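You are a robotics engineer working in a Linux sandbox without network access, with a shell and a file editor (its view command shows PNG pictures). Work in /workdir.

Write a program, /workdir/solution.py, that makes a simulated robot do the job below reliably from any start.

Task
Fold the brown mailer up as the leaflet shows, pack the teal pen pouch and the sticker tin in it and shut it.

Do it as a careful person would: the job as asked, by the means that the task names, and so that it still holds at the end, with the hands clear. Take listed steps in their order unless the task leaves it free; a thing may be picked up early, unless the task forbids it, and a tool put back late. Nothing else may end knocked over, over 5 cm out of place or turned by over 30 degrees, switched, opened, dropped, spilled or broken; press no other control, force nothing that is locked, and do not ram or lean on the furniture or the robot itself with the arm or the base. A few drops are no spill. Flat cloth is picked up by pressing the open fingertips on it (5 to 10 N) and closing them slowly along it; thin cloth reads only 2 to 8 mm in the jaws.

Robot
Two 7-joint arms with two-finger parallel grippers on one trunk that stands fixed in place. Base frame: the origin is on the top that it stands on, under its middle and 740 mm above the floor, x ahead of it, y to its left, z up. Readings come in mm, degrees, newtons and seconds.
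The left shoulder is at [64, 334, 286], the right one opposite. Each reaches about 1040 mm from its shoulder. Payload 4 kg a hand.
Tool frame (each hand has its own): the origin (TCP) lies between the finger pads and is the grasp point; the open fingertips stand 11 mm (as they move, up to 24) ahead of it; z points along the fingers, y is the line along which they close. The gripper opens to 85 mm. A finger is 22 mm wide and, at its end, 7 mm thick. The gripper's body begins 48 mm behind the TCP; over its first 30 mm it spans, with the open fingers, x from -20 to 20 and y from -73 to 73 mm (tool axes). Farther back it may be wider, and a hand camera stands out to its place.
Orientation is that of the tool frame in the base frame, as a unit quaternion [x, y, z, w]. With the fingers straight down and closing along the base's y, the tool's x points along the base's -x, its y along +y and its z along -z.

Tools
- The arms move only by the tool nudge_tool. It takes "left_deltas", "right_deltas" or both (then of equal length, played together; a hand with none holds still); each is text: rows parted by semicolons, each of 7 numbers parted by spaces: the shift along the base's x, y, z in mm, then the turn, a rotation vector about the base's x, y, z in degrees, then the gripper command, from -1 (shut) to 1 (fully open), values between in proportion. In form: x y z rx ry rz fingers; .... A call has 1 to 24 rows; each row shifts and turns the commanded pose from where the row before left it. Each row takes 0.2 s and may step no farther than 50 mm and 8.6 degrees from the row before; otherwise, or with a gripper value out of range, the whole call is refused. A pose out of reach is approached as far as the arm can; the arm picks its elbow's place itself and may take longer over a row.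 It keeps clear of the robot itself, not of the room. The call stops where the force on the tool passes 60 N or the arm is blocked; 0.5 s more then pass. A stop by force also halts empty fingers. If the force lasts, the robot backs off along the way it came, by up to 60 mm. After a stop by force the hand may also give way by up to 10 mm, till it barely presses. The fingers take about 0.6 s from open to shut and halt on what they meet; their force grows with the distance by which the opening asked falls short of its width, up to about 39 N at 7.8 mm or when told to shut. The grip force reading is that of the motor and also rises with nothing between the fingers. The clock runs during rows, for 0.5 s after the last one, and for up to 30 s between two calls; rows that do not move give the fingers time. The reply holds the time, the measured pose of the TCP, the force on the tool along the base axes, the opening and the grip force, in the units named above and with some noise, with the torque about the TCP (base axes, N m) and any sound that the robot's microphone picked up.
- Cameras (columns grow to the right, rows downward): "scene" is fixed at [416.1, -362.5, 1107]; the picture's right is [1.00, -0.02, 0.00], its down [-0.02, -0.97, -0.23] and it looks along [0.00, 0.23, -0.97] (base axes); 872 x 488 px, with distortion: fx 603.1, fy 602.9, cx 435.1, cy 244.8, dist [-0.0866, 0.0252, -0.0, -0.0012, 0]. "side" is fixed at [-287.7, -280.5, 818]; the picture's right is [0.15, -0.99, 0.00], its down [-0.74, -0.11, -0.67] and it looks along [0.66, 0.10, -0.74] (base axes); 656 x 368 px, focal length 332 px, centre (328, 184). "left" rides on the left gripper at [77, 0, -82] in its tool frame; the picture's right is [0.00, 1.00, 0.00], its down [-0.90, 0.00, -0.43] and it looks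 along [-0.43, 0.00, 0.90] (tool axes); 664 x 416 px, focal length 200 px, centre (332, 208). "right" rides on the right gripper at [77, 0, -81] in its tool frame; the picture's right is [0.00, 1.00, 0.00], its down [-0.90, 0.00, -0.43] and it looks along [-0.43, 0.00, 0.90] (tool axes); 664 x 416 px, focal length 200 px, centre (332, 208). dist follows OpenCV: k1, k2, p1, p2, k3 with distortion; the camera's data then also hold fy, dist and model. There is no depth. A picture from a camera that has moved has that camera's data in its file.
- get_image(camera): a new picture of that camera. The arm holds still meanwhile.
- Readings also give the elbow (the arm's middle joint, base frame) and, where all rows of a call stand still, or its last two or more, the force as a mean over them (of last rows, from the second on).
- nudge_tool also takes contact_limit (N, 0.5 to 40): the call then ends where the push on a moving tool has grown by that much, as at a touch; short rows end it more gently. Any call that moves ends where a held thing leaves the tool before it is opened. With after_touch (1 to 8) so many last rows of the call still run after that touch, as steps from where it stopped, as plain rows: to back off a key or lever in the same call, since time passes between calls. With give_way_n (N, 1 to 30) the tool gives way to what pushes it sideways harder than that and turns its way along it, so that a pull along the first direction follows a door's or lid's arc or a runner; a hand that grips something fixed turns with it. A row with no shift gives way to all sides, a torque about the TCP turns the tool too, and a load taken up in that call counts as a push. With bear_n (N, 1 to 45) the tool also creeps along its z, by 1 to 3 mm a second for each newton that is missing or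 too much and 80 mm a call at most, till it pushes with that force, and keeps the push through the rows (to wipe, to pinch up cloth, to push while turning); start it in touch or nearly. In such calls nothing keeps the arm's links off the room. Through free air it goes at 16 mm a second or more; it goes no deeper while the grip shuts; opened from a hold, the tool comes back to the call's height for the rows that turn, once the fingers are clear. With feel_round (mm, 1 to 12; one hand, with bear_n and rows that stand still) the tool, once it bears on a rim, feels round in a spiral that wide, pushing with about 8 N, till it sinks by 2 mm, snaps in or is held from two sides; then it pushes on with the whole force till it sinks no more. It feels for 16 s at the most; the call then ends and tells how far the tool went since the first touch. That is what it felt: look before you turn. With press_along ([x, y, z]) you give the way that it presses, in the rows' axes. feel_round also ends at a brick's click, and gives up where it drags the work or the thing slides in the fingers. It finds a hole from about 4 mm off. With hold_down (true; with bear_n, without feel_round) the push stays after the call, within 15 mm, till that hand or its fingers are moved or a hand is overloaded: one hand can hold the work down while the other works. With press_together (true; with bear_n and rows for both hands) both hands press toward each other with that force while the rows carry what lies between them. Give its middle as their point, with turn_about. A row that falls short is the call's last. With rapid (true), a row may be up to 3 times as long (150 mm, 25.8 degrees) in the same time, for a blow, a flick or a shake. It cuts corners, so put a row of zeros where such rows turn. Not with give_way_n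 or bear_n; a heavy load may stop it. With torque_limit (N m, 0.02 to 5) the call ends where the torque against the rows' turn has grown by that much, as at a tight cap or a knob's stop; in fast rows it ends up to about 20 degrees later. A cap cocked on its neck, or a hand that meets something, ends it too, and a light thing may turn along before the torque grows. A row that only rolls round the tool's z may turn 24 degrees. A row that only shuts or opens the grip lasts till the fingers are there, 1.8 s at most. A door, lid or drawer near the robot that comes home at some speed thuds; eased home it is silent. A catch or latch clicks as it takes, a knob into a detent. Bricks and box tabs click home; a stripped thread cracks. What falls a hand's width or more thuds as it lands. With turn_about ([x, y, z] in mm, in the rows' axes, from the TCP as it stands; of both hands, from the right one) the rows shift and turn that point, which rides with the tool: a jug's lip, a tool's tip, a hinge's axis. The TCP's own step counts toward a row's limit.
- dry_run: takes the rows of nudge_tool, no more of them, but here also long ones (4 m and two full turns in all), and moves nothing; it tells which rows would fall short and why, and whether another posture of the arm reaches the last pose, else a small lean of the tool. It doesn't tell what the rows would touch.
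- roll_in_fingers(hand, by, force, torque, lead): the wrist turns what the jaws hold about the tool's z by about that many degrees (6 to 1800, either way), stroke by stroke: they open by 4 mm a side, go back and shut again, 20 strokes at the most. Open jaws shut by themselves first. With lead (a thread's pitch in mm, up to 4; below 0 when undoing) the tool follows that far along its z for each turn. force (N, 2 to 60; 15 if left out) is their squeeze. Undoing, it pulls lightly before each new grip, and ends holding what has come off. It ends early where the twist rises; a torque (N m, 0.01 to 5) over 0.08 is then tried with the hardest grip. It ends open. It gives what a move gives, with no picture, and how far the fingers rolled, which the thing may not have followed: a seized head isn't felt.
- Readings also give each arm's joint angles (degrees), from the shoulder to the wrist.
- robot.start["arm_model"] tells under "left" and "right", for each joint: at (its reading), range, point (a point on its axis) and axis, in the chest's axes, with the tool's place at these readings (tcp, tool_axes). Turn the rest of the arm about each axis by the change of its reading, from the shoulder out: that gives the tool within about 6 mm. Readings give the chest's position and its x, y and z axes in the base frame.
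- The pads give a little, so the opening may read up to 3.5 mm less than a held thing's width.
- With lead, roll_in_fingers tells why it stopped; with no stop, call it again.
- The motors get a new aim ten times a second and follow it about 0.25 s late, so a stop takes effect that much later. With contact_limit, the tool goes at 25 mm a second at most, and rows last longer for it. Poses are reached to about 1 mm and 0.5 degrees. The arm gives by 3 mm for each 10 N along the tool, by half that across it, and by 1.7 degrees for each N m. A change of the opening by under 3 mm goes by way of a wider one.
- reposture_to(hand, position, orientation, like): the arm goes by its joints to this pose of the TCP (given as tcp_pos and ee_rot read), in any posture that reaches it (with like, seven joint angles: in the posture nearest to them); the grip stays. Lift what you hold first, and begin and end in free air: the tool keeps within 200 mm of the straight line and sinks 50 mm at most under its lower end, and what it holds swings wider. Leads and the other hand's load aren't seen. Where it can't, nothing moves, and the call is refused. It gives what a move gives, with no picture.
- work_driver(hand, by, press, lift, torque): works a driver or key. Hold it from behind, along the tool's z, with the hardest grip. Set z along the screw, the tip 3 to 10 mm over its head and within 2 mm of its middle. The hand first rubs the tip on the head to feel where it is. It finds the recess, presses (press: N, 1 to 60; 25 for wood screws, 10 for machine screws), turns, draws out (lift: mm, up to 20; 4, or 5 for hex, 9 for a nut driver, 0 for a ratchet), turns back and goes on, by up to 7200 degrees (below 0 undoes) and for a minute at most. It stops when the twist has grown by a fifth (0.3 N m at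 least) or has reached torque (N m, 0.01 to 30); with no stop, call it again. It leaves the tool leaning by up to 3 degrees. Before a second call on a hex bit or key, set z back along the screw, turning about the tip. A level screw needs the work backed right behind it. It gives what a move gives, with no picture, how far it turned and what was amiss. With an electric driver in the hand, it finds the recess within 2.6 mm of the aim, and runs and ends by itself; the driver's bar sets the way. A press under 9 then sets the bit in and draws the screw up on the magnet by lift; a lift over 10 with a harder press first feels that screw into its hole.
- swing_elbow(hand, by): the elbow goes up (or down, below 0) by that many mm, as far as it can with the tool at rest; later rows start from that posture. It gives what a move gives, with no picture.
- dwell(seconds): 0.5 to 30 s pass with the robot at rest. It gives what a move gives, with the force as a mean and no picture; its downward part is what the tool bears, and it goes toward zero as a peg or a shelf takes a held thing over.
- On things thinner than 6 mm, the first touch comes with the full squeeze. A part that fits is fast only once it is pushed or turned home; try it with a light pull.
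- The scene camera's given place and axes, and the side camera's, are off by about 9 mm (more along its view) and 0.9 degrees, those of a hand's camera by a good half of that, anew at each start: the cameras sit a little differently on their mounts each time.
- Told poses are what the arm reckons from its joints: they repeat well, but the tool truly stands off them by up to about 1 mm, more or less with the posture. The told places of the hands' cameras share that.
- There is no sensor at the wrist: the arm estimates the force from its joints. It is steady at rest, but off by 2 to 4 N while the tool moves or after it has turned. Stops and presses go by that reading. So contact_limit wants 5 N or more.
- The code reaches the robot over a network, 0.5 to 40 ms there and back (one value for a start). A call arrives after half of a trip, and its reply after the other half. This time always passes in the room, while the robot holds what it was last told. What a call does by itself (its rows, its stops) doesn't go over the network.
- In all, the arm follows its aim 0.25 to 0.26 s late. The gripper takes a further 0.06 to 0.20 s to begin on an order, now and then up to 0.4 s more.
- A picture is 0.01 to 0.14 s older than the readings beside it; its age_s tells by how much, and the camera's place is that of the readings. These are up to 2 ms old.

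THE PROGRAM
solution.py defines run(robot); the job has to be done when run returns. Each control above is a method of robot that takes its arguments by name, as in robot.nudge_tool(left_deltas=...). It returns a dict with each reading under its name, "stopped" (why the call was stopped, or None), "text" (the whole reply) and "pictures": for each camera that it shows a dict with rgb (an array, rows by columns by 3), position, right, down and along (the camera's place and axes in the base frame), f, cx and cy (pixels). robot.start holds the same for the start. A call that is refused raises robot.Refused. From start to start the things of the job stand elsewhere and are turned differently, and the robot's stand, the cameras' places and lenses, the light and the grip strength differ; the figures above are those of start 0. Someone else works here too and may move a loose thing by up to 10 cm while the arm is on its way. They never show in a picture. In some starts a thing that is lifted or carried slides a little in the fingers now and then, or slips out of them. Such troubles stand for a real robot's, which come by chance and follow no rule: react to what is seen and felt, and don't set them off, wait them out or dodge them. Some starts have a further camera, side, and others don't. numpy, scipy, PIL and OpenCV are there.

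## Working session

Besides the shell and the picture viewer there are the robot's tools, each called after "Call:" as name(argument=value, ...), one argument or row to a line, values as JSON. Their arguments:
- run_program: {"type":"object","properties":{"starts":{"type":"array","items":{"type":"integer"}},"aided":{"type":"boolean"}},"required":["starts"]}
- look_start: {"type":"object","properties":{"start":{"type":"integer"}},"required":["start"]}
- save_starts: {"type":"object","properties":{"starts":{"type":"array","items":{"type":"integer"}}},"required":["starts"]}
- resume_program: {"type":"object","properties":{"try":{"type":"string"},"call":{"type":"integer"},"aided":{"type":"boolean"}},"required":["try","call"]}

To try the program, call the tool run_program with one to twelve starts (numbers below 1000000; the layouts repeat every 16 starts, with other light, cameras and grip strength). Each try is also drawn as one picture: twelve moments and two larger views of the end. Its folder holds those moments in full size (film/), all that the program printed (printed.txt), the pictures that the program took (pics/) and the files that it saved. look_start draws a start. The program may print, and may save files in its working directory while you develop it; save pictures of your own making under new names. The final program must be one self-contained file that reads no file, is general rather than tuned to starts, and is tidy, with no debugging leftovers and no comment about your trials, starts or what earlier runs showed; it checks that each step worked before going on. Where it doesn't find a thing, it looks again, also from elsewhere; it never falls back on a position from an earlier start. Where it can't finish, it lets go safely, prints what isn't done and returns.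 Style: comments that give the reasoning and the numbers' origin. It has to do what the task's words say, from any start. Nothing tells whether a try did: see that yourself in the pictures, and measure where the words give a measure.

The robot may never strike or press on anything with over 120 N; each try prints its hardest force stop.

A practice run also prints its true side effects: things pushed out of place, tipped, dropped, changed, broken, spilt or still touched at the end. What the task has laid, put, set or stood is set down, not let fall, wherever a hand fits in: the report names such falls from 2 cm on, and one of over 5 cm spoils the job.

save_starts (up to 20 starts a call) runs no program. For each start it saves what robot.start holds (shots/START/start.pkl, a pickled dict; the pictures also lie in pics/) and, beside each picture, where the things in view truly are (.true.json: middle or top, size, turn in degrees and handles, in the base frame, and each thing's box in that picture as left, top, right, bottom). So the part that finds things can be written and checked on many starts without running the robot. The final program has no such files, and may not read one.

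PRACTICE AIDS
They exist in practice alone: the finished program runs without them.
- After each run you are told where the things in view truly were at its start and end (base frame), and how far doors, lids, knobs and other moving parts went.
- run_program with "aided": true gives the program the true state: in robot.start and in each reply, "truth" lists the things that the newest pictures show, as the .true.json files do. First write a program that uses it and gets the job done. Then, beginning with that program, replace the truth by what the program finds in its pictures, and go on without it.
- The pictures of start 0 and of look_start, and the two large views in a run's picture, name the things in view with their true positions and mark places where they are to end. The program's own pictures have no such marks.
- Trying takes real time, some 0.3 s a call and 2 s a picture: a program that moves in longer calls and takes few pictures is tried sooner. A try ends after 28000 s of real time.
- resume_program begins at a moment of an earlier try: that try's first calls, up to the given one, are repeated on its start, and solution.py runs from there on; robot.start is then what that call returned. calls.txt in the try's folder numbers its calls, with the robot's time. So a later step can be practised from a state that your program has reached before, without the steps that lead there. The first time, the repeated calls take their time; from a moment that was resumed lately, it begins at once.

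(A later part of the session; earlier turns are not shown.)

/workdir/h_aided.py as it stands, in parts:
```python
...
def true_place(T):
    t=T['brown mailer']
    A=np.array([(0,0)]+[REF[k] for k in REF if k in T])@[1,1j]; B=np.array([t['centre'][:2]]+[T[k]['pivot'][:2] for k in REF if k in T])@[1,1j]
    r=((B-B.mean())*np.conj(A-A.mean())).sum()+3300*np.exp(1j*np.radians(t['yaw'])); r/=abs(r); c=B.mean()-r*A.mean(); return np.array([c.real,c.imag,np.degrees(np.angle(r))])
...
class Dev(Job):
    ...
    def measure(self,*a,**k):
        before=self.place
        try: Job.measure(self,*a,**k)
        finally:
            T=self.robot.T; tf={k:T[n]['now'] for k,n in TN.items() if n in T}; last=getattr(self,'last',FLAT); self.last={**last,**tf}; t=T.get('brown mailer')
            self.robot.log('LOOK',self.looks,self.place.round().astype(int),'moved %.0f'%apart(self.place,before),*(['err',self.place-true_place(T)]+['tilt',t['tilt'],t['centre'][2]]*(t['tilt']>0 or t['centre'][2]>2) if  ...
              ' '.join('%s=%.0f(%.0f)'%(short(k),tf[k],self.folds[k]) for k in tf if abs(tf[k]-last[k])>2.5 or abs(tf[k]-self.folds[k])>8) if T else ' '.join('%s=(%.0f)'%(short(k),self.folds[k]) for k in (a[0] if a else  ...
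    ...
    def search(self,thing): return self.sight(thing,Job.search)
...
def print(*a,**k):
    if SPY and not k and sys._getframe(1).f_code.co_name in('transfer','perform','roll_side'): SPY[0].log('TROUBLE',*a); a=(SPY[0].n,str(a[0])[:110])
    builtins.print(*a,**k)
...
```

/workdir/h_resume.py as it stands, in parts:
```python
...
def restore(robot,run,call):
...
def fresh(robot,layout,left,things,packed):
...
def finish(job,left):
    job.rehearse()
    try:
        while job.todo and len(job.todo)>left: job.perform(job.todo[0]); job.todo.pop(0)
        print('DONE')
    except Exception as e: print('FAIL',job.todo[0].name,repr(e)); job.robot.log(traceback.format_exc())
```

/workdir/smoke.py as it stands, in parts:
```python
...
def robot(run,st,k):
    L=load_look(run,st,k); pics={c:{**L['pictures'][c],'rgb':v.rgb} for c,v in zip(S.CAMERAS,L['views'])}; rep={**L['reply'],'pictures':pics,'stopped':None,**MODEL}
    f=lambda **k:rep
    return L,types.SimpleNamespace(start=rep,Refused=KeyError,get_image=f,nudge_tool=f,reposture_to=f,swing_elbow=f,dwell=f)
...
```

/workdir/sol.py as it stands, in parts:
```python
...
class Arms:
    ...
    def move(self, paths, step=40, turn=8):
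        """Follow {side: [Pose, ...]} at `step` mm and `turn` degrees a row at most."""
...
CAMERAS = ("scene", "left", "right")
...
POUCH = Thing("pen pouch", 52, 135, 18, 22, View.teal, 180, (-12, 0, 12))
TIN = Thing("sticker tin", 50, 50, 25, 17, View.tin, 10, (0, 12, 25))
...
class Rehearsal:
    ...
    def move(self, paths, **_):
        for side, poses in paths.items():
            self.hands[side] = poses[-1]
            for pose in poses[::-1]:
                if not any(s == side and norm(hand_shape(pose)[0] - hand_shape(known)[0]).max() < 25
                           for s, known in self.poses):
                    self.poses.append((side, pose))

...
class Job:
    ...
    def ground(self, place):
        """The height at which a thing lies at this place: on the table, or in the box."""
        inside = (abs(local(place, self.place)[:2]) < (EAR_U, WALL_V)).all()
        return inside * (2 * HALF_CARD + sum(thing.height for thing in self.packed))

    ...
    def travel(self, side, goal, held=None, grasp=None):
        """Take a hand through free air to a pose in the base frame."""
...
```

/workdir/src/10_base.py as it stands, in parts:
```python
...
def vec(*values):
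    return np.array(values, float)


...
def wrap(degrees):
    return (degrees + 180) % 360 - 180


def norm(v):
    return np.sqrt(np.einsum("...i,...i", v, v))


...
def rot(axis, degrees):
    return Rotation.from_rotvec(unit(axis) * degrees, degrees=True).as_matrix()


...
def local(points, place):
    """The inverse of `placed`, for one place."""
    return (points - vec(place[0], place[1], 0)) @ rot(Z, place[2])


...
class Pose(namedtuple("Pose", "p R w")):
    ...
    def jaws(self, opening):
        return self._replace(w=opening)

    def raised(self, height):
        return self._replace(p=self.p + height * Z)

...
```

```bash
cd /workdir; sed -n 1,300p src/70_job.py
```

```text
# ---------------------------------------------------------------------------- the job

# Places where the box may be worked: in reach of both arms, with its lid towards the robot.
PLACES = grid(np.arange(180, 561, 12), np.arange(-300, 301, 20), np.arange(40, 141, 10))
NEAR_BY = grid(np.arange(-8, 9, 4), np.arange(-10, 11, 5), np.arange(-5, 6, 2.5))
SLIDE_COST = 0.25  # what moving the box counts against a strained arm (see `squeeze`)
TRIES = 5
SURE, FAINT = 0.42, 0.25  # scores of `locate`; look-alikes in the room stay below about 0.2
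OVERVIEWS = [{side: tip(x, side * y, 380, cam=0) for side in SIDES} for x, y in ((380, 260), (420, 90))]
OVER_BOX = tip(0, -15, 110, lean=8, w=70)


def apart(a, b):
    """How far two places are from each other; a degree moves a box's corner by about 2 mm."""
    return norm((a - b)[..., :2]) + 2 * abs(wrap((a - b)[..., 2]))


def box_holds(folds):
    """Ways to take hold of the box to slide it, each {side: (pose before, pose holding)}."""
    if folds["front"] > 70:
        grips = [tip(u, -WALL_V, 35, cam=cam, tilt=tilt)
                 for u in (-30, 30) for cam in (0, 180) for tilt in (-20, 0, 20)]
        return [{side: (grip.jaws(34), grip)} for side in SIDES for grip in grips]

    def clamp(spot, out, facing, lean):
        """Shut fingers that press 2.5 mm (5 N) into the edge at `spot`, leaning along it."""
        R = rot(out, lean) @ tool_axes(-Z, facing * out)
        return tuple(Pose(spot + (PAD + gap) * out + (abs(lean) / 20 - 1) * Z, R, 0).drawn(tip_length(0))
                     for gap in (7, -2.5))

    # The flat blank offers nothing to pinch, so two hands clamp it between opposite edges.
    edges = [(vec(u, v, 0), vec(-u, v, 0)) for u, v in ((EAR_END, -80), (EAR_END, 80), (SIDE_END, 0))]
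    edges += [(vec(s * u, back, 0), vec(s * u, front, 0))
              for s in SIDES for u, back, front in ((45, 286, -RIM_V), (195, 52.7, -52.7))]
    lying = box_edges(folds)[:, 2] < 4
    edges = [pair for pair in edges if all(lying[norm(EDGE_POINT - spot).argmin()] for spot in pair)]
    return [{side: clamp(a, unit(a - b), facing_a, lean_a), -side: clamp(b, unit(b - a), facing_b, lean_b)}
            for a, b in edges for side in SIDES
            for facing_a, facing_b, lean_a, lean_b in grid(SIDES, SIDES, (-20, 0, 20), (-20, 0, 20))
            if norm(a - b) > 200 or facing_a == facing_b == 1]  # no camera fits between near hands


def grasps(thing, shifts, leans):
    """Grasps across a thing, in its own frame, with the fingertips just clear of the table."""
    return [tip(0, shift, max(5, 2.5 + PAD * abs(sin(lean))), lean=lean, w=thing.width).jaws(0)
            for shift, lean in grid(shifts, leans)]


Transfer = namedtuple("Transfer", "cost side grasp source target")


class Job:
    """Knows where everything is and lends the stages its hands and eyes."""

    def __init__(self, robot):
        self.robot, self.arms = robot, Arms(robot)
        self.mounts, self.colours = Mounts(), {}
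        self.room = self.place = None
        self.folds, self.locked = dict(FLAT), set()
        self.things, self.packed = {}, []
        self.todo = list(STAGES)
        self.rehearsals, self.places, self.costs = {}, np.zeros((0, 3)), {}

    # ------------------------------------------------------------------------ looking

    def robot_balls(self):
        return np.vstack([TRUNK, *map(self.arms.balls, SIDES)])

    def views_of(self, pictures, robot_balls, cameras=CAMERAS):
        views = [View(camera, pictures[camera], robot_balls, self.colours.get(camera))
                 for camera in cameras]
        self.colours.update({view.camera: view.table_colour for view in views})
        self.mounts.apply(views)
        return views

    def look(self, cameras=CAMERAS):
        pictures = {name: self.robot.get_image(camera=name)["pictures"][name] for name in cameras}
        return self.views_of(pictures, self.robot_balls(), cameras)

    def survey(self):
        """Look over the table from high up; the start's pictures fill in what the arms hide."""
        at_start = self.robot_balls()
        self.arms.unfold(OVERVIEWS[0])
        views = self.look() + self.views_of(self.robot.start["pictures"], at_start)
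        if self.take_stock(views) < SURE:
            self.arms.move({side: [pose] for side, pose in OVERVIEWS[1].items()})
            if self.take_stock(views + self.look()) < FAINT:
                raise Trouble("the mailer, the pouch and the tin are not all to be seen")

    def take_stock(self, views):
        """Find everything. Returns the worst score."""
        self.mounts = Mounts()
        self.mounts.apply(views)
        place, worst = find_blank(views)
        self.mounts.aim_scene(views, place)
        self.place, _ = fit_box(views, place, FLAT, (), self.mounts, (8, 6, 4, 3, 2, 1.4, 1, 1))
        self.room = Room(views)
        self.arms.wall_gap = self.room.wall_gap
        return min(worst, *self.find_things(views).values())

    def may_lie(self, thing, points):
        """Where on the table a thing is sought. The pouch's label would pass for the tin."""
        free = (self.room.on_table(points) > 0) & (self.room.gap(points + 10 * Z) > 20)
        if thing is TIN:
            pouch = self.things.get(POUCH, self.place + 90 * Z)
            free &= (abs(local(points, pouch)[..., :2]) > (40, 80)).any(-1)
        return free

    def find_things(self, views):
        """Seek the things that are not yet packed all over the table. Returns their scores."""
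        scores = {}
        for thing in (POUCH, TIN)[len(self.packed):]:
            place, scores[thing] = thing.find(views, partial(self.may_lie, thing))
            if scores[thing] > FAINT:
                self.things[thing] = place
        return scores

    def measure(self, unsure=(), guesses=({},), reach=120):
        """Update the box's place and creases from new pictures; the best of `guesses` counts.
        It takes less to confirm a place than to believe in a new one."""
        place, folds, share = track_box(
            self.look(), self.place, [{**self.folds, **guess} for guess in guesses],
            crease_limits(self.locked), unsure, reach, self.mounts)
        if share < (0.33 if apart(place, self.place) < 10 else 0.43):
            raise Trouble("the box does not look as it should")
        self.place, self.folds = place, folds

    def ground(self, place):
        """The height at which a thing lies at this place: on the table, or in the box."""
        inside = (abs(local(place, self.place)[:2]) < (EAR_U, WALL_V)).all()
        return inside * (2 * HALF_CARD + sum(thing.height for thing in self.packed))

    def spot(self, thing, side, place):
        """Look for a thing near a place, from the hand above it. Returns whether it is seen."""
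        views, ground = self.look([ARM[side]]), self.ground(place)
        if ground:
            sights = [thing.find(views, None, place[:2], 70, ground)]
        else:
            sights = [shape.find(views, partial(self.may_lie, thing), place[:2], 130)
                      for shape in (thing, thing.on_edge())]
        place, score = max(sights, key=lambda sight: sight[1])
        if score > SURE:
            self.things[thing] = place
        return score > SURE

    def search(self, thing):
        """Look for a thing all over the table from high up, and failing that in the box."""
        views = []
        for overview in OVERVIEWS:
            self.go(overview)
            views += self.look()
        score = self.find_things(views)[thing]
        if score < SURE and self.locked:
            side = 1 if self.place[1] > 0 else -1
            self.make_way(-side, [OVER_BOX.at(self.place)], 25)
            self.travel(side, OVER_BOX.at(self.place))
            if self.spot(thing, side, self.place):
                return
        if score < FAINT:
            raise Trouble(f"the {thing.name} is nowhere to be seen")

    # ------------------------------------------------------------------------ getting about

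    def clutter(self, but=None):
        """Balls that cover the box and the things on the table."""
        edges = placed(box_edges(self.folds)[::2], self.place)
        balls = [np.c_[edges, np.full(len(edges), 4)]]
        for thing, place in self.things.items():
            if thing is not but:
                balls.append(np.c_[placed(thing.balls()[:, :3], place), thing.balls()[:, 3]])
        return np.vstack(balls)

    def travel(self, side, goal, held=None, grasp=None):
        """Take a hand through free air to a pose in the base frame."""
        def go_to(pose, berth=0):
            others = np.vstack([self.clutter(held), self.arms.balls(-side) + (0, 0, 0, berth)])
            _, way = self.room.route(side, self.arms.aim[side], pose, others, load)
            try:
                self.arms.move({side: way})
            except Trouble as trouble:
                if "would meet" not in str(trouble) or berth >= 40:
                    raise
                go_to(pose, berth + 20)  # the robot keeps its arms farther apart than planned

        self.arms.sync(side)
        load = None
        if held:
            load = np.c_[(held.balls()[:, :3] - grasp.p) @ grasp.R, held.balls()[:, 3]]
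        elif self.arms.twisted(side):
            spot = self.roomy_spot(side, 390, self.arms.balls(-side), 200)
            go_to(spot)
            self.arms.untwist(side, spot)
        go_to(goal)
        self.arms.place_elbow(side)

    def roomy_spot(self, side, height, balls, wanted):
        """An easy pose near by, at which an arm is `wanted` clear of these balls if it can be."""
        def cost(pose):
            (centres, radii), arm = hand_shape(pose), arm_balls(side, pose)
            return (self.room.strain(side, centres, radii)
                    + 3 * squeeze(least_gap(arm[:, :3], arm[:, 3], balls), wanted)
                    + 3 * squeeze(least_gap(arm[:, :3], arm[:, 3], self.arms.balls(-side)), 25)
                    + norm(centres - hand_shape(self.arms.aim[side])[0]).max() / 1000)

        return min((tip(*SHOULDER[side][:2] + far * vec(cos(a), sin(a)), height, cam=a, w=40)
                    for far, a in grid((340, 420), side * np.arange(-45, 121, 15))), key=cost)

    def make_way(self, side, poses, wanted):
        """Move an arm aside unless it is `wanted` clear of the other one at all these poses."""
        needed, arm = np.vstack([arm_balls(-side, pose) for pose in poses]), self.arms.balls(side)
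        if least_gap(arm[:, :3], arm[:, 3], needed) < wanted:
            self.travel(side, self.roomy_spot(side, 260, needed, 60))

    def go(self, goals):
        """Take one or both hands to poses in the base frame, the one with the easier way first."""
        def effort(side):
            others = np.vstack([self.clutter(), self.arms.balls(-side)])
            return self.room.route(side, self.arms.aim[side], goals[side], others)[0]

        order = list(goals)
        if len(order) == 2:
            cost, first = min((effort(side), side) for side in SIDES)
            order = first, -first
            self.make_way(-first, [goals[first]], 5 if cost < 10 else np.inf)  # free ways cost 1 to 5
        for side in order:
            self.travel(side, goals[side])

    # ------------------------------------------------------------------------ for the stages

    def reach(self, poses, guesses=({},)):
        self.go({side: pose.at(self.place) for side, pose in poses.items()})
        self.confirm(guesses)

    def confirm(self, guesses=({},)):
        """Look at the box again, since it may have been moved while the hands were under way."""
        before = self.place
        self.measure(guesses=guesses)
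        if apart(self.place, before) > 20:
            raise Trouble("the box is not where it was")

    def move(self, paths, step=40, turn=8):
        self.arms.move({side: [pose.at(self.place) for pose in poses] for side, poses in paths.items()},
                       step, turn)

    def press(self, side, pose, depth):
        """Come down on `pose` and aim `depth` below it; the arm presses with about 3 N a mm."""
        height = max(12, self.arms.aim[side].p[2] - pose.p[2])
        self.move({side: [pose.raised(height), pose.raised(12)]})
        self.move({side: [pose.raised(-depth)]}, step=4)

    def pinch(self, poses, opening):
        self.move({side: [pose.jaws(opening)] for side, pose in poses.items()})
        self.move({side: [pose.jaws(0)] for side, pose in poses.items()})
        if not all(map(self.pinches, poses)):
            raise Trouble("the fingers missed the card")

    def pinches(self, side):
        """Whether the fingers are shut on card: one layer reads 3 mm, a rolled side 10."""
        return 1.2 < self.arms.read(side, "width") < 13

    def let_go(self, sides, distance=70):
        self.arms.sync(*sides)
        opened = {side: self.arms.aim[side].jaws(min(85, self.arms.pose(side).w + 24)) for side in sides}
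        self.arms.move({side: [pose] for side, pose in opened.items()})
        self.arms.move({side: [pose.drawn(distance)] for side, pose in opened.items()})

    def release(self):
        """After trouble: set down what is carried and let go, as far as the arms can."""
        for side in filter(self.arms.holds, SIDES):
            self.arms.set_down(side)
        with suppress(Trouble):
            self.let_go(SIDES)

    def wait(self, seconds):
        self.arms.wait(seconds)

    def listen(self):
        """The number of clicks heard since the last time."""
        clicks, self.arms.clicks = self.arms.clicks, 0
        return clicks

    def overhangs(self, pose):
        return self.room.on_table(pose.at(self.place).p) < -30

    def expect(self, folds):
        self.folds.update(folds)

    # ------------------------------------------------------------------------ pouch and tin

    def best_transfer(self, thing, start, options, targets, penalty=0):
        """The easiest way to take a thing to one of the targets by one of the grasps `options`."""
        sources = start + grid([0], [0], np.arange(0, 360, thing.symmetry))
        clutter = self.clutter(thing)
        clutter = clutter[clutter[:, 2] > 5]
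        found = []
        for grasp in options:
            centres, radii = hand_shape(grasp.jaws(thing.width + 24))
            crowding = squeeze(least_gap(placed(centres, sources), radii, clutter), 15) if len(clutter) else 0
            awkward = (1 + grasp.R[2, 2]) + abs(grasp.p[1]) / 200
            for side in SIDES:
```

```bash
cd /workdir; sed -n 300,600p src/70_job.py; cat h_aided.py h_resume.py x2.py
```

```text
            for side in SIDES:
                across = max(0, -side * sources[0, 1]) / 1500
                take = self.room.strain(side, placed(centres, sources), radii) + crowding + across
                put = self.room.strain_at(side, grasp.raised(self.ground(targets[0])), targets) + penalty
                found.append(Transfer(take.min() + put.min() + awkward, side, grasp,
                                      sources[take.argmin()], targets[put.argmin()]))
        return min(found, key=lambda transfer: transfer.cost)

    def pick(self, thing, side, grasp, source):
        opened = grasp.jaws(thing.width + 24)
        self.travel(side, opened.raised(75).at(source))
        seen = self.spot(thing, side, source)
        place = thing.turned_like(self.things[thing], source)
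        if not seen or apart(place, source) > 25:
            raise Trouble("it is not where it was")
        self.arms.move({side: [opened.raised(75).at(place), opened.raised(25).at(place)]}, step=20)
        self.arms.move({side: [opened.at(place)]}, step=7)
        if self.arms.pose(side).p[2] > grasp.p[2] + 4:
            raise Trouble("a finger came down on it")
        self.arms.move({side: [grasp.at(place)]})
        if abs(self.arms.read(side, "width") - thing.height) < 5:
            self.topple(thing, side, grasp, place)
            raise Trouble("it stood on its edge")
        self.arms.move({side: [grasp.raised(15).at(place)]}, step=8)
        if abs(self.arms.read(side, "width") - thing.width) > 5:
            raise Trouble("it does not sit well in the fingers")

    def topple(self, thing, side, grasp, place):
        """Lay a thing flat that stands on its edge between the fingers: one of them pushes it
        over, away from the table's edge."""
        wide = grasp.jaws(85).raised(24).at(place)
        shift = max((sense * wide.R[:, 1] for sense in SIDES), key=lambda s: self.room.on_table(wide.p + s))
        self.arms.move({side: [wide.raised(-24)]})
        self.arms.move({side: [wide, wide._replace(p=wide.p + 58 * shift)]}, step=6)
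        self.things[thing] = place + 37 * shift

    def put(self, thing, side, grasp, target):
        """Over the box the hand keeps to the front, away from the lid, until it is nearly in.
        It opens with its tips 19 over the table: any deeper, its knuckles wedge between the walls."""
        def check_grip():
            if not self.arms.holds(side):
                raise Trouble("it slipped out of the fingers")

        boxed = self.ground(target) > 0
        low = max(self.ground(target), 13.5) if boxed else 0
        aside = boxed * 25 * rot(Z, self.place[2])[:, 1]
        self.travel(side, grasp.raised(88 if boxed else 15).at(target - aside), thing, grasp)
        check_grip()
        down = [grasp.raised(low - 0.5).at(target)]
        if boxed:
            self.confirm()
            down[:0] = grasp.raised(70).at(target - 0.6 * aside), grasp.raised(45).at(target)
        self.arms.move({side: down}, step=8)
        check_grip()
        self.things[thing] = target
        opened = grasp.jaws(thing.width + 5)
        self.arms.move({side: [opened.raised(low).at(target)]})
        self.arms.move({side: [opened.raised(75).at(target), opened.raised(95).at(target - aside)]},
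                       step=15)

    def transfer(self, thing, how):
        """One attempt to move a thing; a look afterwards tells where it really is."""
        _, side, grasp, source, target = how
        above = [grasp.jaws(70).raised(70).at(place) for place in np.linspace(source, target, 5)]
        self.make_way(-side, above + [grasp.at(source), grasp.at(target)], 25)
        try:
            self.pick(thing, side, grasp, source)
            self.put(thing, side, grasp, target)
        except Trouble as trouble:
            print(f"{thing.name}: {trouble}")
            if self.arms.holds(side):
                self.put(thing, side, grasp, source)
            else:
                self.let_go([side])
        if not self.spot(thing, side, self.things[thing]) and not self.ground(self.things[thing]):
            self.search(thing)

    def best_parking(self, thing, keep_clear):
        """Like `best_transfer`, to a handy spot on the table that is clear of these balls."""
        spots = grid(np.arange(150, 700, 35), np.arange(-750, 751, 35), np.arange(0, 360, 30))
        spots = spots[self.room.on_table(spots) > 50]
        others = np.vstack([keep_clear, self.clutter(thing)])
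        centres, radius = placed(thing.balls()[:, :3], spots), thing.width / 2
        gap = np.min([(norm(centres[..., :2] - ball[:2]) - ball[3]).min(-1) for ball in others], 0)
        handy = np.min([self.room.strain_at(side, tip(0, 0, 8, cam=cam, w=70), spots)
                        for side in SIDES for cam in (90, -90)], 0)
        penalty = (3 * squeeze(gap - radius - 10, 30) + squeeze(self.room.gap(centres).min(-1) - radius, 40)
                   + squeeze(self.room.on_table(centres).min(-1) - radius, 40) + 2 * handy
                   + norm((spots - self.things[thing])[:, :2]) / 1000)
        best = np.argsort(penalty)[:600]
        room = (thing.length - thing.width) * 0.42
        options = grasps(thing, np.unique([-room, 0, room]), range(-45, 31, 15))
        return self.best_transfer(thing, self.things[thing], options, spots[best], penalty[best])

    def drag(self, thing, target):
        """Draw a thing that has fallen into the box to its place under the fingertips, since
        there is no room to grip it beside a wall."""
        top, spread = self.ground(target) + thing.height, 0.6 * (thing.length - thing.width)
        touches = [tip(0, 0, top, cam=0, tilt=tilt, w=spread) for tilt in (-20, 0, 20)]
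        _, side, touch, source, _ = self.best_transfer(thing, self.things[thing], touches, target[None])
        target = thing.turned_like(target, source)
        self.make_way(-side, [touch.at(source), touch.at(target)], 25)
        self.travel(side, touch.raised(70).at(source))
        self.arms.move({side: [touch.raised(-3).at(source)]}, step=5)
        self.arms.move({side: [touch.raised(-3).at(target)]}, step=3, turn=3)
        self.arms.move({side: [touch.raised(10).at(target), touch.jaws(70).raised(80).at(target)]})
        self.spot(thing, side, target)

    def pack(self, thing, turns):
        """Set a thing down in the middle of the box, by way of a handier spot if that helps. It
        lies well if it leaves 10 mm along the walls for the wings and the tuck flap."""
        options = grasps(thing, [0], thing.leans)
        for _ in range(2 * TRIES):
            start = self.things[thing]
            rim = local(placed(thing.outline(0, 0), start), self.place)
            if (abs(rim[:, :2]) < (78, 45)).all():
                break
            targets = vec(*placed([2 * Y], self.place)[0, :2], self.place[2]) + grid([0], [0], turns)
            if self.ground(start):
                self.drag(thing, targets[0])
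            else:
                how = self.best_transfer(thing, start, options, targets)
                if how.cost > 0.7:
                    first = self.best_parking(thing, np.zeros((0, 4)))
                    if self.best_transfer(thing, first.target, options, targets).cost < how.cost - 0.3:
                        how = first
                self.transfer(thing, how)
            self.measure()
        if self.ground(self.things[thing]):
            self.packed.append(thing)
            del self.things[thing]

    # ------------------------------------------------------------------------ the box's place

    def rehearse(self):
        """Run each stage dry, from the creases that are folded whichever hand has led before,
        and rate the places for it; more finely where there is little room."""
        def rate(places):
            self.places = np.vstack([self.places, places])
            for key, rehearsal in self.rehearsals.items():
                self.costs[key] = np.r_[self.costs.get(key, []), rehearsal.cost(self.room, places)]

        folds = FLAT
        for stage in STAGES:
            for side in stage.sides:
                self.rehearsals[stage, side] = Rehearsal(stage, side, folds)
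            folds = {name: min(self.rehearsals[stage, side].folds[name] for side in stage.sides)
                     for name in NAMES}
        rate(PLACES)
        for stage in STAGES:
            cost = np.min([self.costs[stage, side] for side in stage.sides], 0)
            if cost.min() > 0.3:
                rate(np.vstack([place + NEAR_BY for place in self.places[np.argsort(cost)[:6]]]))

    def plan(self):
        """The leading hand and the place for each stage still to do, with the least strain and
        the least sliding in all. The box's present place is the last candidate."""
        costs = [np.array([np.r_[self.costs[stage, side],
                                 self.rehearsals[stage, side].cost(self.room, self.place[None])]
                           for side in stage.sides]) for stage in self.todo]
        # Only places that are among the best for some run of stages are worth comparing.
        sums = np.cumsum([0 * costs[0][0]] + [cost.min(0) for cost in costs], 0)
        worthy = np.unique([np.r_[np.argsort(sums[last] - sums[first])[:30], len(self.places)]
                            for last in range(len(sums)) for first in range(last)])
        places = np.vstack([self.places, self.place])[worthy]
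        distance = apart(places[:, None], places)
        choices, ahead = [], 0
        for stage, cost in zip(self.todo[::-1], costs[::-1]):
            slide = 1e6 if stage is STAGES[-1] else SLIDE_COST  # a half shut box offers no hold
            per_mm = 1 / 800 if stage is STAGES[0] else 1 / 2000  # and the flat blank a poor one
            total = slide * (distance > 0) + per_mm * distance + cost[:, worthy].min(0) + ahead
            choices.insert(0, total.argmin(1))
            ahead = total.min(1)
        plan, here = [], -1
        for stage, cost, choice in zip(self.todo, costs, choices):
            here = choice[here]
            plan.append((stage, stage.sides[cost[:, worthy[here]].argmin()], places[here]))
        return plan

    def best_hold(self, path):
        """The hold that takes the box farthest along a path with the least strain, and how far.
        Holds beside or behind the trunk are avoided: the way there is narrow."""
        found, progress = [], np.linspace(0, 1, len(path))
        for hold in box_holds(self.folds):
            holding = {side: pose for side, (_, pose) in hold.items()}
            cost = sum(np.max([self.room.strain_at(side, pose.raised(z), path) for z in (0, 80)], 0)
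                       + squeeze(placed([pose.p], path)[:, 0, 0], 200)
                       for side, pose in holding.items())
            if len(hold) == 2:
                cost += crossing(holding, path)
            worth = progress + 0.3 * (progress == 1) - np.maximum.accumulate(cost)
            worth[progress < 0.3] = -np.inf
            found.append((worth.max(), hold, path[:worth.argmax() + 1]))
        return max(found, key=lambda option: option[0])[1:]

    def slide(self, goal):
        """Slide the box to a place, taking a new hold whenever the last one runs out of room."""
        for _ in range(6):
            if apart(self.place, goal) < 8:
                return
            card = thinned(box_edges(self.folds))
            hold, path = self.best_hold(self.room.slide_path(card, self.place, goal))
            ready, holding = ({side: poses[k] for side, poses in hold.items()} for k in (0, 1))
            for idle in set(SIDES) - set(hold):
                self.make_way(idle, [ready[-idle].at(place) for place in (path[0], *path[::-3])], 25)
            self.reach({side: pose.raised(70) for side, pose in ready.items()})
            self.move({side: [pose.raised(70), pose.raised(10), pose] for side, pose in ready.items()})
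            self.move({side: [pose] for side, pose in holding.items()}, step=3)
            self.arms.move({side: [pose.at(place) for place in path[1:]]
                            for side, pose in holding.items()})
            self.place = path[-1]
            self.move({side: [pose] for side, pose in ready.items()}, step=5)
            self.move({side: [pose.raised(90)] for side, pose in ready.items()})
            self.measure()
        raise Trouble("the box does not slide to its place")

    def prepare(self):
        """Clear the room that the work will take and slide the box to the next stage's place.
        Returns the hand that leads in that stage."""
        plan = self.plan()
        _, side, goal = plan[0]
        if self.folds["floor"] > 8:  # tipped up, the box offers no hold
            goal = self.place
        card = thinned(box_edges(self.folds))
        swept = [np.c_[placed(card, place), np.full(len(card), 30)]
                 for place in self.room.slide_path(card, self.place, goal)[1::3] if apart(self.place, goal) >= 8]
        for stage, lead, place in plan:
            balls = self.rehearsals[stage, lead].footprint()
            swept.append(np.c_[placed(balls[:, :3], place), balls[:, 3]])
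        swept = np.unique(np.round(np.vstack(swept) / (8, 8, 1000, 8)) * 8, axis=0)
        for _ in range(2 * TRIES):
            in_way = [thing for thing, place in self.things.items()
                      if least_gap(placed(thing.balls()[:, :3], place), thing.width / 2, swept) < 8]
            if not in_way:
                self.slide(goal)
                return side
            self.transfer(in_way[0], self.best_parking(in_way[0], swept))
        raise Trouble("there is no room for the work")

    def recover(self, stage, overview):
        """Let go, step back and see what state the box is in and where the things are."""
        self.release()
        self.go(overview)
        tips = (0, 20, 42) if stage.work is raise_back_wall and not self.locked else ()
        guesses = [{}] + [{"floor": angle, "back": angle} for angle in tips]
        if stage.work in (raise_back_wall, fold_other_side):
            guesses += [{**guess, **state} for guess in guesses
                        for side in set(SIDES) - self.locked for state in side_states(side)]
        self.measure(stage.creases, guesses, 160)
        self.find_things(self.look())

    def perform(self, stage):
        shaken = False
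        for attempt in range(TRIES):
            try:
                if shaken:
                    self.recover(stage, OVERVIEWS[1 - attempt % 2])
                    shaken = False
                if not stage.done(self, stage):
                    stage.work(self, self.prepare())
                    self.measure(stage.creases)
                if stage.done(self, stage):
                    return
            except (Trouble, self.robot.Refused) as trouble:
                print(f"{stage.name}: {trouble}")
                shaken = True
        raise Trouble(f"could not {stage.name}")

    def work(self):
        self.survey()
        self.rehearse()
        while self.todo:
            self.perform(self.todo[0])
            self.todo.pop(0)


def run(robot):
    job = Job(robot)
    try:
        job.work()
    except (Trouble, robot.Refused) as trouble:
        print(f"Stopped: {trouble}. Not done: {', '.join(stage.name for stage in job.todo)}.")
        with suppress(robot.Refused):
            job.release()


import sys,pickle,time,traceback
sys.path.insert(0,'/workdir')
np.set_printoptions(precision=1,suppress=True,linewidth=190)
TN={'front':'front wall','back':'back wall','lid':'lid','tuck':'tuck flap'}
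for s_,n_ in ((1,'right'),(-1,'left')):
    for a_,b_ in {'front ear':'front ear','back ear':'back ear','wing':'lid wing','outer':'outer wall','top':'wall top','inner':'inner wall'}.items(): TN[a_,s_]=n_+' '+b_
REF={'back wall':(0,56.6),'front wall':(0,-56.6),'left outer wall':(-98.3,0),'right outer wall':(98.3,0)}
def short(n): return n if isinstance(n,str) else ''.join(w[0] for w in n[0].split())+'+-'[n[1]<0]
def true_place(T):
    t=T['brown mailer']
    A=np.array([(0,0)]+[REF[k] for k in REF if k in T])@[1,1j]; B=np.array([t['centre'][:2]]+[T[k]['pivot'][:2] for k in REF if k in T])@[1,1j]
    r=((B-B.mean())*np.conj(A-A.mean())).sum()+3300*np.exp(1j*np.radians(t['yaw'])); r/=abs(r); c=B.mean()-r*A.mean(); return np.array([c.real,c.imag,np.degrees(np.angle(r))])
class Spy:
    "logs calls and collects truth"
    def __init__(s,robot): s.r=robot; s.start=robot.start; s.Refused=robot.Refused; s.T={}; s.n=0; s.f=open('log.txt','w'); s.g=open('joints.txt','w'); s.job=None; s.pics={}; SPY.append(s)
    def __getattr__(s,name):
        def call(**kw):
            r=getattr(s.r,name)(**kw); s.n+=1
            if name=='get_image':
                for t in r.get('truth',[]): s.T[t['name'].replace('brown mailer ','')]=t
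                p=dict(r['pictures'][kw['camera']]); p['rgb']=cv2.imencode('.png',p['rgb'],[cv2.IMWRITE_PNG_COMPRESSION,1])[1]; s.pics[kw['camera']]=p
            else:
                fr=[f for f in traceback.extract_stack()[:-1] if f.name not in('move','send','work','run','call','wait')and 'solution' in f.filename]
                line='%d %.0fs %s'%(s.n,r['clock'],'>'.join(f.name for f in fr[-2:])+(' '+name if name!='nudge_tool' else ''))
                pl=s.job.place if s.job.place is not None else np.zeros(3)
                for sd,h in ARM.items():
                    R=Rotation.from_quat(r[h+'_ee_rot']).as_matrix(); p=np.array(r[h+'_tcp_pos'])+R[:,2]*tip_length(min(85,r[h+'_width']))
                    line+=' %s%s[%.0f %.0f %.0f] F[%.0f %.0f %.0f] w%.0f'%(h[0],'*' if h+'_deltas' in kw else '',*local(p,pl),*(np.array(r[h+'_wrist_force'])@rot(Z,pl[2])),r[h+'_width'])
                print(s.n,fr[-1].name if fr else '-',*[x for h in ARM.values() for k in ('tcp_pos','ee_rot','elbow','joint angles') for x in r[h+'_'+k]],file=s.g,flush=True)
                for k,v in r.items():
                    if v and not(k in('text','clock','truth','pictures') or k.startswith(('left_','right_','chest')) or 'joints allow' in k or 'so far' in k): line+=' | %s: %s'%(k[:40],str(v)[:110])
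                s.log(line)
            return r
        return call
    def log(s,*a): print(*a,file=s.f,flush=True)
class Dev(Job):
    looks=0
    def look(self,cameras=CAMERAS):
        self.robot.T={}; views=Job.look(self,cameras); self.looks+=1
        rec=dict(pictures=dict(self.robot.pics),reply={k:v for k,v in self.arms.reply.items() if k not in('pictures','truth')},T=self.robot.T,place=self.place,folds=dict(self.folds),errors=self.mounts.errors,colours=self.colours,n=self.robot.n,
                 by='>'.join(f.name for f in traceback.extract_stack()[-4:-1]),stage=self.todo[0].name if self.todo else 'end')
        pickle.dump(rec,open('look%02d.pkl'%self.looks,'wb')); return views
    def measure(self,*a,**k):
        before=self.place
        try: Job.measure(self,*a,**k)
        finally:
            T=self.robot.T; tf={k:T[n]['now'] for k,n in TN.items() if n in T}; last=getattr(self,'last',FLAT); self.last={**last,**tf}; t=T.get('brown mailer')
            self.robot.log('LOOK',self.looks,self.place.round().astype(int),'moved %.0f'%apart(self.place,before),*(['err',self.place-true_place(T)]+['tilt',t['tilt'],t['centre'][2]]*(t['tilt']>0 or t['centre'][2]>2) if t else []),
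              ' '.join('%s=%.0f(%.0f)'%(short(k),tf[k],self.folds[k]) for k in tf if abs(tf[k]-last[k])>2.5 or abs(tf[k]-self.folds[k])>8) if T else ' '.join('%s=(%.0f)'%(short(k),self.folds[k]) for k in (a[0] if a else ())))
    def sight(self,thing,how,*a):
        place=self.things[thing]; got=how(self,thing,*a); t=self.robot.T.get({POUCH:'teal pen pouch',TIN:'sticker tin'}[thing]); p=self.things[thing]
        if not got or norm((p-place)[:2])>8 or t and (t['tilt']>2 or norm(p[:2]-t['centre'][:2])>6): self.robot.log('SIGHT',self.looks,thing.name,got,'expected',place,'seen',p,'true',t and (t['centre'],t['yaw'],t['tilt']))
        return got
    def spot(self,thing,*a): return self.sight(thing,Job.spot,*a)
    def search(self,thing): return self.sight(thing,Job.search)
    def find_things(self,views):
        s=Job.find_things(self,views); self.robot.log('FIND',*['%s %.2f %s'%(t.name,v,self.things.get(t)) for t,v in s.items()]); return s
    def take_stock(self,views):
        s=Job.take_stock(self,views); self.robot.log('STOCK %.2f'%s,self.place,*self.things.values()); return s
    def prepare(self):
        st=self.todo[0]; self.robot.log('=====',st.name); self.tries=getattr(self,'tries',[])+[st.name]
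        if self.tries.count(st.name)>3: raise SystemError('third try')
        pickle.dump((self.robot.n,{k:v for k,v in vars(self).items() if k in('colours','place','folds')},vars(self.room),vars(self.mounts),{t.name:p for t,p in self.things.items()},[t.name for t in self.packed],len(self.todo)),open('state%03d.pkl'%self.robot.n,'wb'))
        return Job.prepare(self)
    def plan(self):
        p=Job.plan(self); self.robot.log('PLAN',' '.join('%+d'%s+(str(q.astype(int)) if i==0 or apart(q,p[i-1][2])>0 else '') for i,(_,s,q) in enumerate(p))); return p
    def transfer(self,thing,h):
        self.robot.log('TRANSFER',thing.name[-5:],'%.1f'%h.cost,h.side,'y%.0f lean%.0f'%(h.grasp.p[1],atan2(h.grasp.R[1,2],-h.grasp.R[2,2])),h.source.astype(int),h.target.astype(int)); Job.transfer(self,thing,h)
import builtins
SPY=[]
def print(*a,**k):
    if SPY and not k and sys._getframe(1).f_code.co_name in('transfer','perform','roll_side'): SPY[0].log('TROUBLE',*a); a=(SPY[0].n,str(a[0])[:110])
    builtins.print(*a,**k)
def run(robot):
    spy=Spy(robot); job=spy.job=Dev(spy)
    try: job.work(); print('DONE',job.arms.reply['clock'])
    except Exception as e: print('FAIL',job.todo[0].name,spy.n,repr(e)); spy.log(traceback.format_exc())


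import glob,os
def restore(robot,run,call):
    "a Dev job in the state of an earlier try"
    robot.start.setdefault('arm_model',pickle.load(open('/workdir/shots/0/start.pkl','rb'))['arm_model'])
    spy=Spy(robot); spy.n=call; job=spy.job=Dev(spy); d='/workdir/runs/'+run
    f=[f for f in sorted(glob.glob(d+'/state*.pkl')) if int(f[-7:-4])<=call][-1]
    n,vs,room,mounts,things,packed,left=pickle.load(open(f,'rb'))
    vars(job).update(vs); job.room=Room.__new__(Room); vars(job.room).update(room); vars(job.mounts).update(mounts)
    job.arms.wall_gap=job.room.wall_gap
    by={t.name:t for t in (POUCH,TIN)}; job.things={by[k]:v for k,v in things.items()}; job.packed=[by[k] for k in packed]; job.todo=STAGES[len(STAGES)-left:]
    job.locked={s for s in SIDES if job.folds['inner',s]==90}
    for s in SIDES:
        if job.arms.read(s,'width')<13: job.arms.aim[s]=job.arms.aim[s].jaws(0)
    return job
def show(job,*names,cams=('scene',),save=None,tag='',adopt=False):
    "print true creases"
    spy=job.robot; spy.T={}
    for c in cams:
        r=spy.get_image(camera=c)
        if save is not None: cv2.imwrite('x%s_%s.png'%(save,c),r['pictures'][c]['rgb'][...,::-1])
    T=spy.T
    if adopt:
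        job.place=true_place(T); job.folds.update({k:T[n]['now'] for k,n in TN.items() if n in T})
    print(spy.n,tag,' '.join('%s=%s'%(short(k),'%.0f'%T[TN[k]]['now'] if TN[k] in T else '?') for k in names),open('log.txt').read().strip().split('\n')[-1].split(' ',3)[-1][:150])
def verbose(job,names,cams):
    "print the true creases after every move"
    move=job.move
    def m(*a,**k): move(*a,**k); show(job,*names,cams=cams)
    job.move=m
def at(robot,RUN,CALL):
    job=restore(robot,RUN,CALL)
    import pickle
    L=[pickle.load(open(f,'rb')) for f in sorted(glob.glob('/workdir/runs/%s/look*.pkl'%RUN))]
    job.place=[l for l in L if l['n']>CALL][0]['place']
    return job
def fresh(robot,layout,left,things,packed):
    "a Dev job with a finished open box, from the truth"
    robot.start.setdefault('arm_model',pickle.load(open('/workdir/shots/0/start.pkl','rb'))['arm_model'])
    spy=Spy(robot); job=spy.job=Dev(spy); job.room=Room.__new__(Room); vars(job.room).update(vars(pickle.load(open('/workdir/rooms2.pkl','rb'))[layout][0])); job.arms.wall_gap=job.room.wall_gap
    for c in CAMERAS: spy.get_image(camera=c)
    job.place=true_place(spy.T); job.folds.update(front=88,back=87); job.locked={1,-1}; job.todo=STAGES[len(STAGES)-left:]
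    for s in SIDES: job.folds.update(dict.fromkeys(side_creases(s),90))
    job.things,job.packed=things,packed
    return job
def finish(job,left):
    job.rehearse()
    try:
        while job.todo and len(job.todo)>left: job.perform(job.todo[0]); job.todo.pop(0)
        print('DONE')
    except Exception as e: print('FAIL',job.todo[0].name,repr(e)); job.robot.log(traceback.format_exc())

def run(robot):
    job=fresh(robot,11,5,{POUCH:vec(198,-541,130),TIN:vec(145,171,0)},[]); job.measure(); job.search(POUCH); finish(job,3)
```

```bash
cd /workdir; cat runs/061_start498/printed.txt | head -30; sed -n 370,400p runs/061_start498/calls.txt | cut -c1-150; cat > x2.py <<'E'

def run(robot):
    job=fresh(robot,2,4,{TIN:vec(473,39,0)},[POUCH]); job.measure(); job.search(TIN); finish(job,3)
E
./mk h_aided.py h_resume.py x2.py
```

```text
sticker tin: it slipped out of the fingers
sticker tin: it slipped out of the fingers
sticker tin: it slipped out of the fingers
pack the sticker tin: the sticker tin is nowhere to be seen
370 579.6 s nudge_tool
371 579.6 s get_image
372 579.7 s get_image
373 579.7 s get_image
374 579.9 s get_image
375 580.0 s get_image
376 580.0 s get_image
377 583.8 s nudge_tool
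378 588.4 s nudge_tool
379 588.4 s get_image
380 588.5 s get_image
381 588.5 s get_image
382 590.1 s nudge_tool
383 591.7 s nudge_tool
384 592.7 s nudge_tool
385 596.4 s nudge_tool
386 597.3 s nudge_tool
387 598.3 s nudge_tool
388 599.2 s nudge_tool
389 599.2 s get_image
390 599.2 s get_image
391 599.3 s get_image
392 605.6 s nudge_tool
393 608.2 s nudge_tool
394 608.3 s get_image
395 608.3 s get_image
396 608.4 s get_image
397 611.1 s nudge_tool
398 614.2 s nudge_tool
399 614.3 s get_image
400 614.3 s get_image
```

Call:
resume_program(
  try="061_start498",
  call=391,
  aided=true,
)

```text
start 498: the program ran to its end; ended at 665 s after 42 calls; force stops 0; side effects: none; picture: runs/063_start498/film.png
truly, at the start (base frame, mm): brown mailer middle [248.0, 216.0, 2.0], turned 168.0 degrees; teal pen pouch middle [652.0, 155.0, 11.0], turned -116.0 degrees; brown mailer inside top [247.0, 213.0, 3.0], turned 168.0 degrees; sticker tin middle [17.0, 133.0, 9.0], turned 137.0 degrees; brown mailer left inner wall middle [442.0, 174.0, 2.0], turned to 0.0 degrees (shut 90.0, open 0.0); brown mailer left wall top middle [409.0, 181.0, 2.0], turned to 0.0 degrees (shut 90.0, open 0.0); brown mailer left back ear middle [347.0, 106.0, 2.0], turned to 0.0 degrees (shut 90.0, open 0.0); brown mailer left outer wall middle [375.0, 188.0, 2.0], turned to -0.0 degrees (shut 90.0, open 0.0); brown mailer left lid wing middle [318.0, 22.0, 2.0], turned to 0.0 degrees (shut 90.0, open 0.0); brown mailer left front ear middle [384.0, 275.0, 2.0], turned to -0.0 degrees (shut 90.0, open 0.0); brown mailer back wall middle [229.0, 130.0, 2.0], turned to -0.0 degrees (shut 90.0, open 0.0); mailer leaflet middle [304.0, -178.0, 133.0], turned -180.0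 degrees; brown mailer lid middle [210.0, 46.0, 2.0], turned to -0.0 degrees (shut 90.0, open 0.0); brown mailer front wall middle [267.0, 302.0, 2.0], turned to 0.0 degrees (shut 90.0, open 0.0); brown mailer tuck flap middle [193.0, -35.0, 2.0], turned to -0.0 degrees (shut 90.0, open 0.0); brown mailer right back ear middle [112.0, 158.0, 2.0], turned to 0.0 degrees (shut 90.0, open 0.0)
truly, at the end (base frame, mm): brown mailer middle [323.0, 160.0, 2.0], turned 80.0 degrees; teal pen pouch middle [317.0, 160.0, 14.0], turned -10.0 degrees; brown mailer inside top [319.0, 161.0, 3.0], turned 80.0 degrees; sticker tin middle [320.0, 159.0, 34.0], turned -63.0 degrees; brown mailer lid middle [254.0, 172.0, 119.0], turned to -1.6 degrees (shut 90.0, open 0.0); brown mailer front wall middle [381.0, 150.0, 33.0], turned to 84.2 degrees (shut 90.0, open 0.0); brown mailer left wall top middle [306.0, 67.0, 64.0], turned to 91.3 degrees (shut 90.0, open 0.0); brown mailer right wall top middle [339.0, 254.0, 64.0], turned to 91.3 degrees (shut 90.0, open 0.0); brown mailer back wall middle [264.0, 171.0, 33.0], turned to 84.2 degrees (shut 90.0, open 0.0); brown mailer left inner wall middle [307.0, 70.0, 33.0], turned to 88.1 degrees (shut 90.0, open 0.0); brown mailer left front ear middle [340.0, 61.0, 34.0], turned to 89.4 degrees (shut 90.0, open 0.0); brown mailer tuck flap middle [243.0, 174.0, 201.0], turned to -0.0 degrees (shut 90.0, open 0.0); brown mailer right inner wall middle [338.0, 250.0, 33.0], turned to 88.1 degrees (shut 90.0, open 0.0); brown mailer right front ear middle [373.0, 248.0, 34.0], turned to 89.4 degrees (shut 90.0, open 0.0); brown mailer left outer wall middle [306.0, 63.0, 33.0], turned to 89.5 degrees (shut 90.0, open 0.0); brown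 mailer right outer wall middle [339.0, 258.0, 33.0], turned to 89.5 degrees (shut 90.0, open 0.0)
truly, parts that move: brown mailer left inner wall turns from 90 (shut) to 0 (open) degrees: 0 at the start, -0.6 to 110.1 on the way, 88.1 at the end; brown mailer left wall top turns from 90 (shut) to 0 (open) degrees: 0 at the start, -0.7 to 95.4 on the way, 91.3 at the end; brown mailer left back ear turns from 90 (shut) to 0 (open) degrees: 0 at the start, 0 to 170.9 on the way, 89.4 at the end; brown mailer left outer wall turns from 90 (shut) to 0 (open) degrees: -0 at the start, -0.2 to 90.4 on the way, 89.5 at the end; brown mailer left lid wing turns from 90 (shut) to 0 (open) degrees: 0 at the start, 0 to 0.1 on the way, 0.1 at the end; brown mailer left front ear turns from 90 (shut) to 0 (open) degrees: -0 at the start, -29.1 to 149.4 on the way, 89.4 at the end; brown mailer back wall turns from 90 (shut) to 0 (open) degrees: -0 at the start, -0 to 87.3 on the way, 84.2 at the end; brown mailer lid turns from 90 (shut) to 0 (open) degrees: -0 at the start, -1.6 to 0.1 on the way, -1.6 at the end
DONE
```

```bash
cd /workdir; grep -l "slipped" runs/*/log.txt runs/*/printed.txt | tr '\n' ' '; for f in $(grep -l "slipped" runs/*/log.txt); do echo; echo $f; grep -B6 -A3 "slipped" $f | grep -E "TRANSFER|SIGHT|put|slipped" | cut -c1-260; done | head -90
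```

```text
runs/040_start11/log.txt runs/052_start215/log.txt runs/052_start219/log.txt runs/052_start220/log.txt runs/054_start309/log.txt runs/059_start322/log.txt runs/040_start11/printed.txt runs/052_start215/printed.txt runs/052_start219/printed.txt runs/052_start220/printed.txt runs/054_start309/printed.txt runs/059_start322/printed.txt runs/060_start404/printed.txt runs/060_start409/printed.txt runs/061_start498/printed.txt 
runs/040_start11/log.txt
34 71s put>travel l[152 -253 390] F[-3 -0 -0] w85 r*[-45 10 67] F[-1 -3 2] w0 | stopped: stopped in row 24 (right hand): the held thing left the tool; the commanded pose is now the measured one | stopped in row 24 (right hand): the held thing left the tool; th
35 76s put>travel l*[152 -253 390] F[-3 0 -1] w85 r*[-412 114 21] F[-0 -1 -1] w0
TROUBLE sticker tin: it slipped out of the fingers
SIGHT 7 sticker tin False expected [ 325. -575.  300.] seen [ 325. -575.  300.] true ([257.0, -186.0, 12.0], -25.0, 0)

runs/052_start215/log.txt
TROUBLE pen pouch: it slipped out of the fingers
SIGHT 35 pen pouch True expected [ 150. -120.   90.] seen [ 105. -147.  125.] true ([101.0, -148.0, 11.0], -55.0, 0)

runs/052_start219/log.txt
TROUBLE pen pouch: it slipped out of the fingers
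SIGHT 29 pen pouch False expected [ 322.5 -161.6  189.5] seen [ 322.5 -161.6  189.5] true ([331.0, -378.0, 11.0], -15.0, 0)
TROUBLE pen pouch: it slipped out of the fingers
SIGHT 34 pen pouch False expected [ 322.6 -159.3  189.8] seen [ 322.6 -159.3  189.8] true ([334.0, -364.0, 11.0], -9.0, 0)

runs/052_start220/log.txt
SIGHT 22 pen pouch True expected [ 207.5 -288.5   11. ] seen [ 199.5 -292.5    8. ] true ([200.0, -290.0, 11.0], -169.0, 0)
TROUBLE pen pouch: it slipped out of the fingers

runs/054_start309/log.txt
TROUBLE sticker tin: it slipped out of the fingers
SIGHT 37 sticker tin False expected [ 306.3 -141.5   99.1] seen [ 306.3 -141.5   99.1] true ([248.0, 238.0, 9.0], -168.0, 0)

runs/059_start322/log.txt
TROUBLE fold the front wall: it slipped out of the fingers
```

```bash
cd /workdir; ls runs/059_start305/state* runs/059_start317/state* | tr '\n' ' '; grep -n "=====" -A1 runs/059_start305/log.txt | grep -v "^--" | cut -c1-100; grep -n TRANSFER runs/059_start305/log.txt
```

```text
runs/059_start305/state006.pkl runs/059_start305/state065.pkl runs/059_start305/state088.pkl runs/059_start305/state111.pkl runs/059_start305/state128.pkl runs/059_start305/state219.pkl runs/059_start305/state282.pkl runs/059_start305/state329.pkl runs/059_start305/state365.pkl runs/059_start305/state384.pkl runs/059_start305/state406.pkl runs/059_start317/state006.pkl runs/059_start317/state060.pkl runs/059_start317/state083.pkl runs/059_start317/state106.pkl runs/059_start317/state126.pkl runs/059_start317/state212.pkl runs/059_start317/state274.pkl runs/059_start317/state319.pkl runs/059_start317/state347.pkl runs/059_start317/state366.pkl runs/059_start317/state388.pkl 5:===== fold the front wall
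6-PLAN +1[324 -60 100] +1 -1 +1 -1[348 -60  90] +1 -1[ 312 -140  100] +1 +1 -1 -1 -1
51:===== fold the left back ear
52-PLAN +1[321 -58  99] -1 +1 -1[348 -60  90] +1 -1[ 312 -140  100] +1 +1 -1 -1 -1
70:===== fold the right back ear
71-PLAN -1[321 -59 100] +1 -1[348 -60  90] +1 -1[ 312 -140  100] +1 +1 -1 -1 -1
89:===== fold the front ears
90-PLAN +1[321 -56 100] -1[348 -60  90] +1 -1[ 312 -140  100] +1 +1 -1 -1 -1
104:===== raise the back wall
105-PLAN -1[348 -60  90] +1 -1[ 312 -140  100] +1 +1 -1 -1 -1
183:===== fold the right side
184-PLAN -1[ 312 -140  100] +1 +1 -1 -1 -1
234:===== pack the pen pouch
235-PLAN +1[ 315 -142  100] +1 -1 -1 -1
270:===== pack the sticker tin
271-PLAN +1[ 312 -141  101] -1 -1 -1
295:===== crease the tuck flap
296-PLAN -1[ 312 -142  101] -1 -1
312:===== fold the wings in
313-PLAN -1[ 312 -142  101] -1
332:===== shut the lid
333-PLAN -1[ 320 -141  103]
7:TRANSFER r tin 0.2 -1 y-0 lean0 [260  90  20] [290 265 150]
239:TRANSFER pouch 0.0 -1 y-4 lean12 [ 185 -564  316] [ 313 -142  190]
281:TRANSFER r tin 0.0 1 y-4 lean12 [292 270  50] [ 310 -142  101]
```

```bash
cd /workdir; cat > x3.py <<'E'

def dropper(job,drops):
    "let the first put of each thing slip at an offset (u,v,yaw) from its target"
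    put=job.put
    def p(thing,side,grasp,target):
        if thing in drops and job.ground(target)>0:
            u,v,yaw=drops.pop(thing)
            at=target+rot(Z,job.place[2])@vec(u,v,0)+yaw*Z
            job.travel(side,grasp.raised(88).at(at),thing,grasp)
            job.arms.move({side:[job.arms.aim[side].jaws(70)]}); job.arms.move({side:[job.arms.aim[side].jaws(0)]})
            where(job,'dropped')
        put(thing,side,grasp,target)
    job.put=p
def where(job,tag):
    job.robot.T={}
    for c in CAMERAS: job.robot.get_image(camera=c)
    T=job.robot.T; pl=true_place(T)
    print(tag,job.robot.n,*['%s %s yaw %.0f tilt %.0f'%(n[-5:],local(np.array(T[n]['centre'],float),pl).round(),wrap(T[n]['yaw']-pl[2]),T[n]['tilt']) for n in ('teal pen pouch','sticker tin') if n in T and norm(local(np.array(T[n]['centre'],float),pl))<200])
E
cat > y3.py <<'E'
def run(robot):
    job=restore(robot,'059_start305',282); dropper(job,{POUCH:(-20,-25,15),TIN:(0,-25,0)}); finish(job,3); where(job,'end')
E
./mk h_aided.py h_resume.py x3.py y3.py
```

```text
(no output)
```

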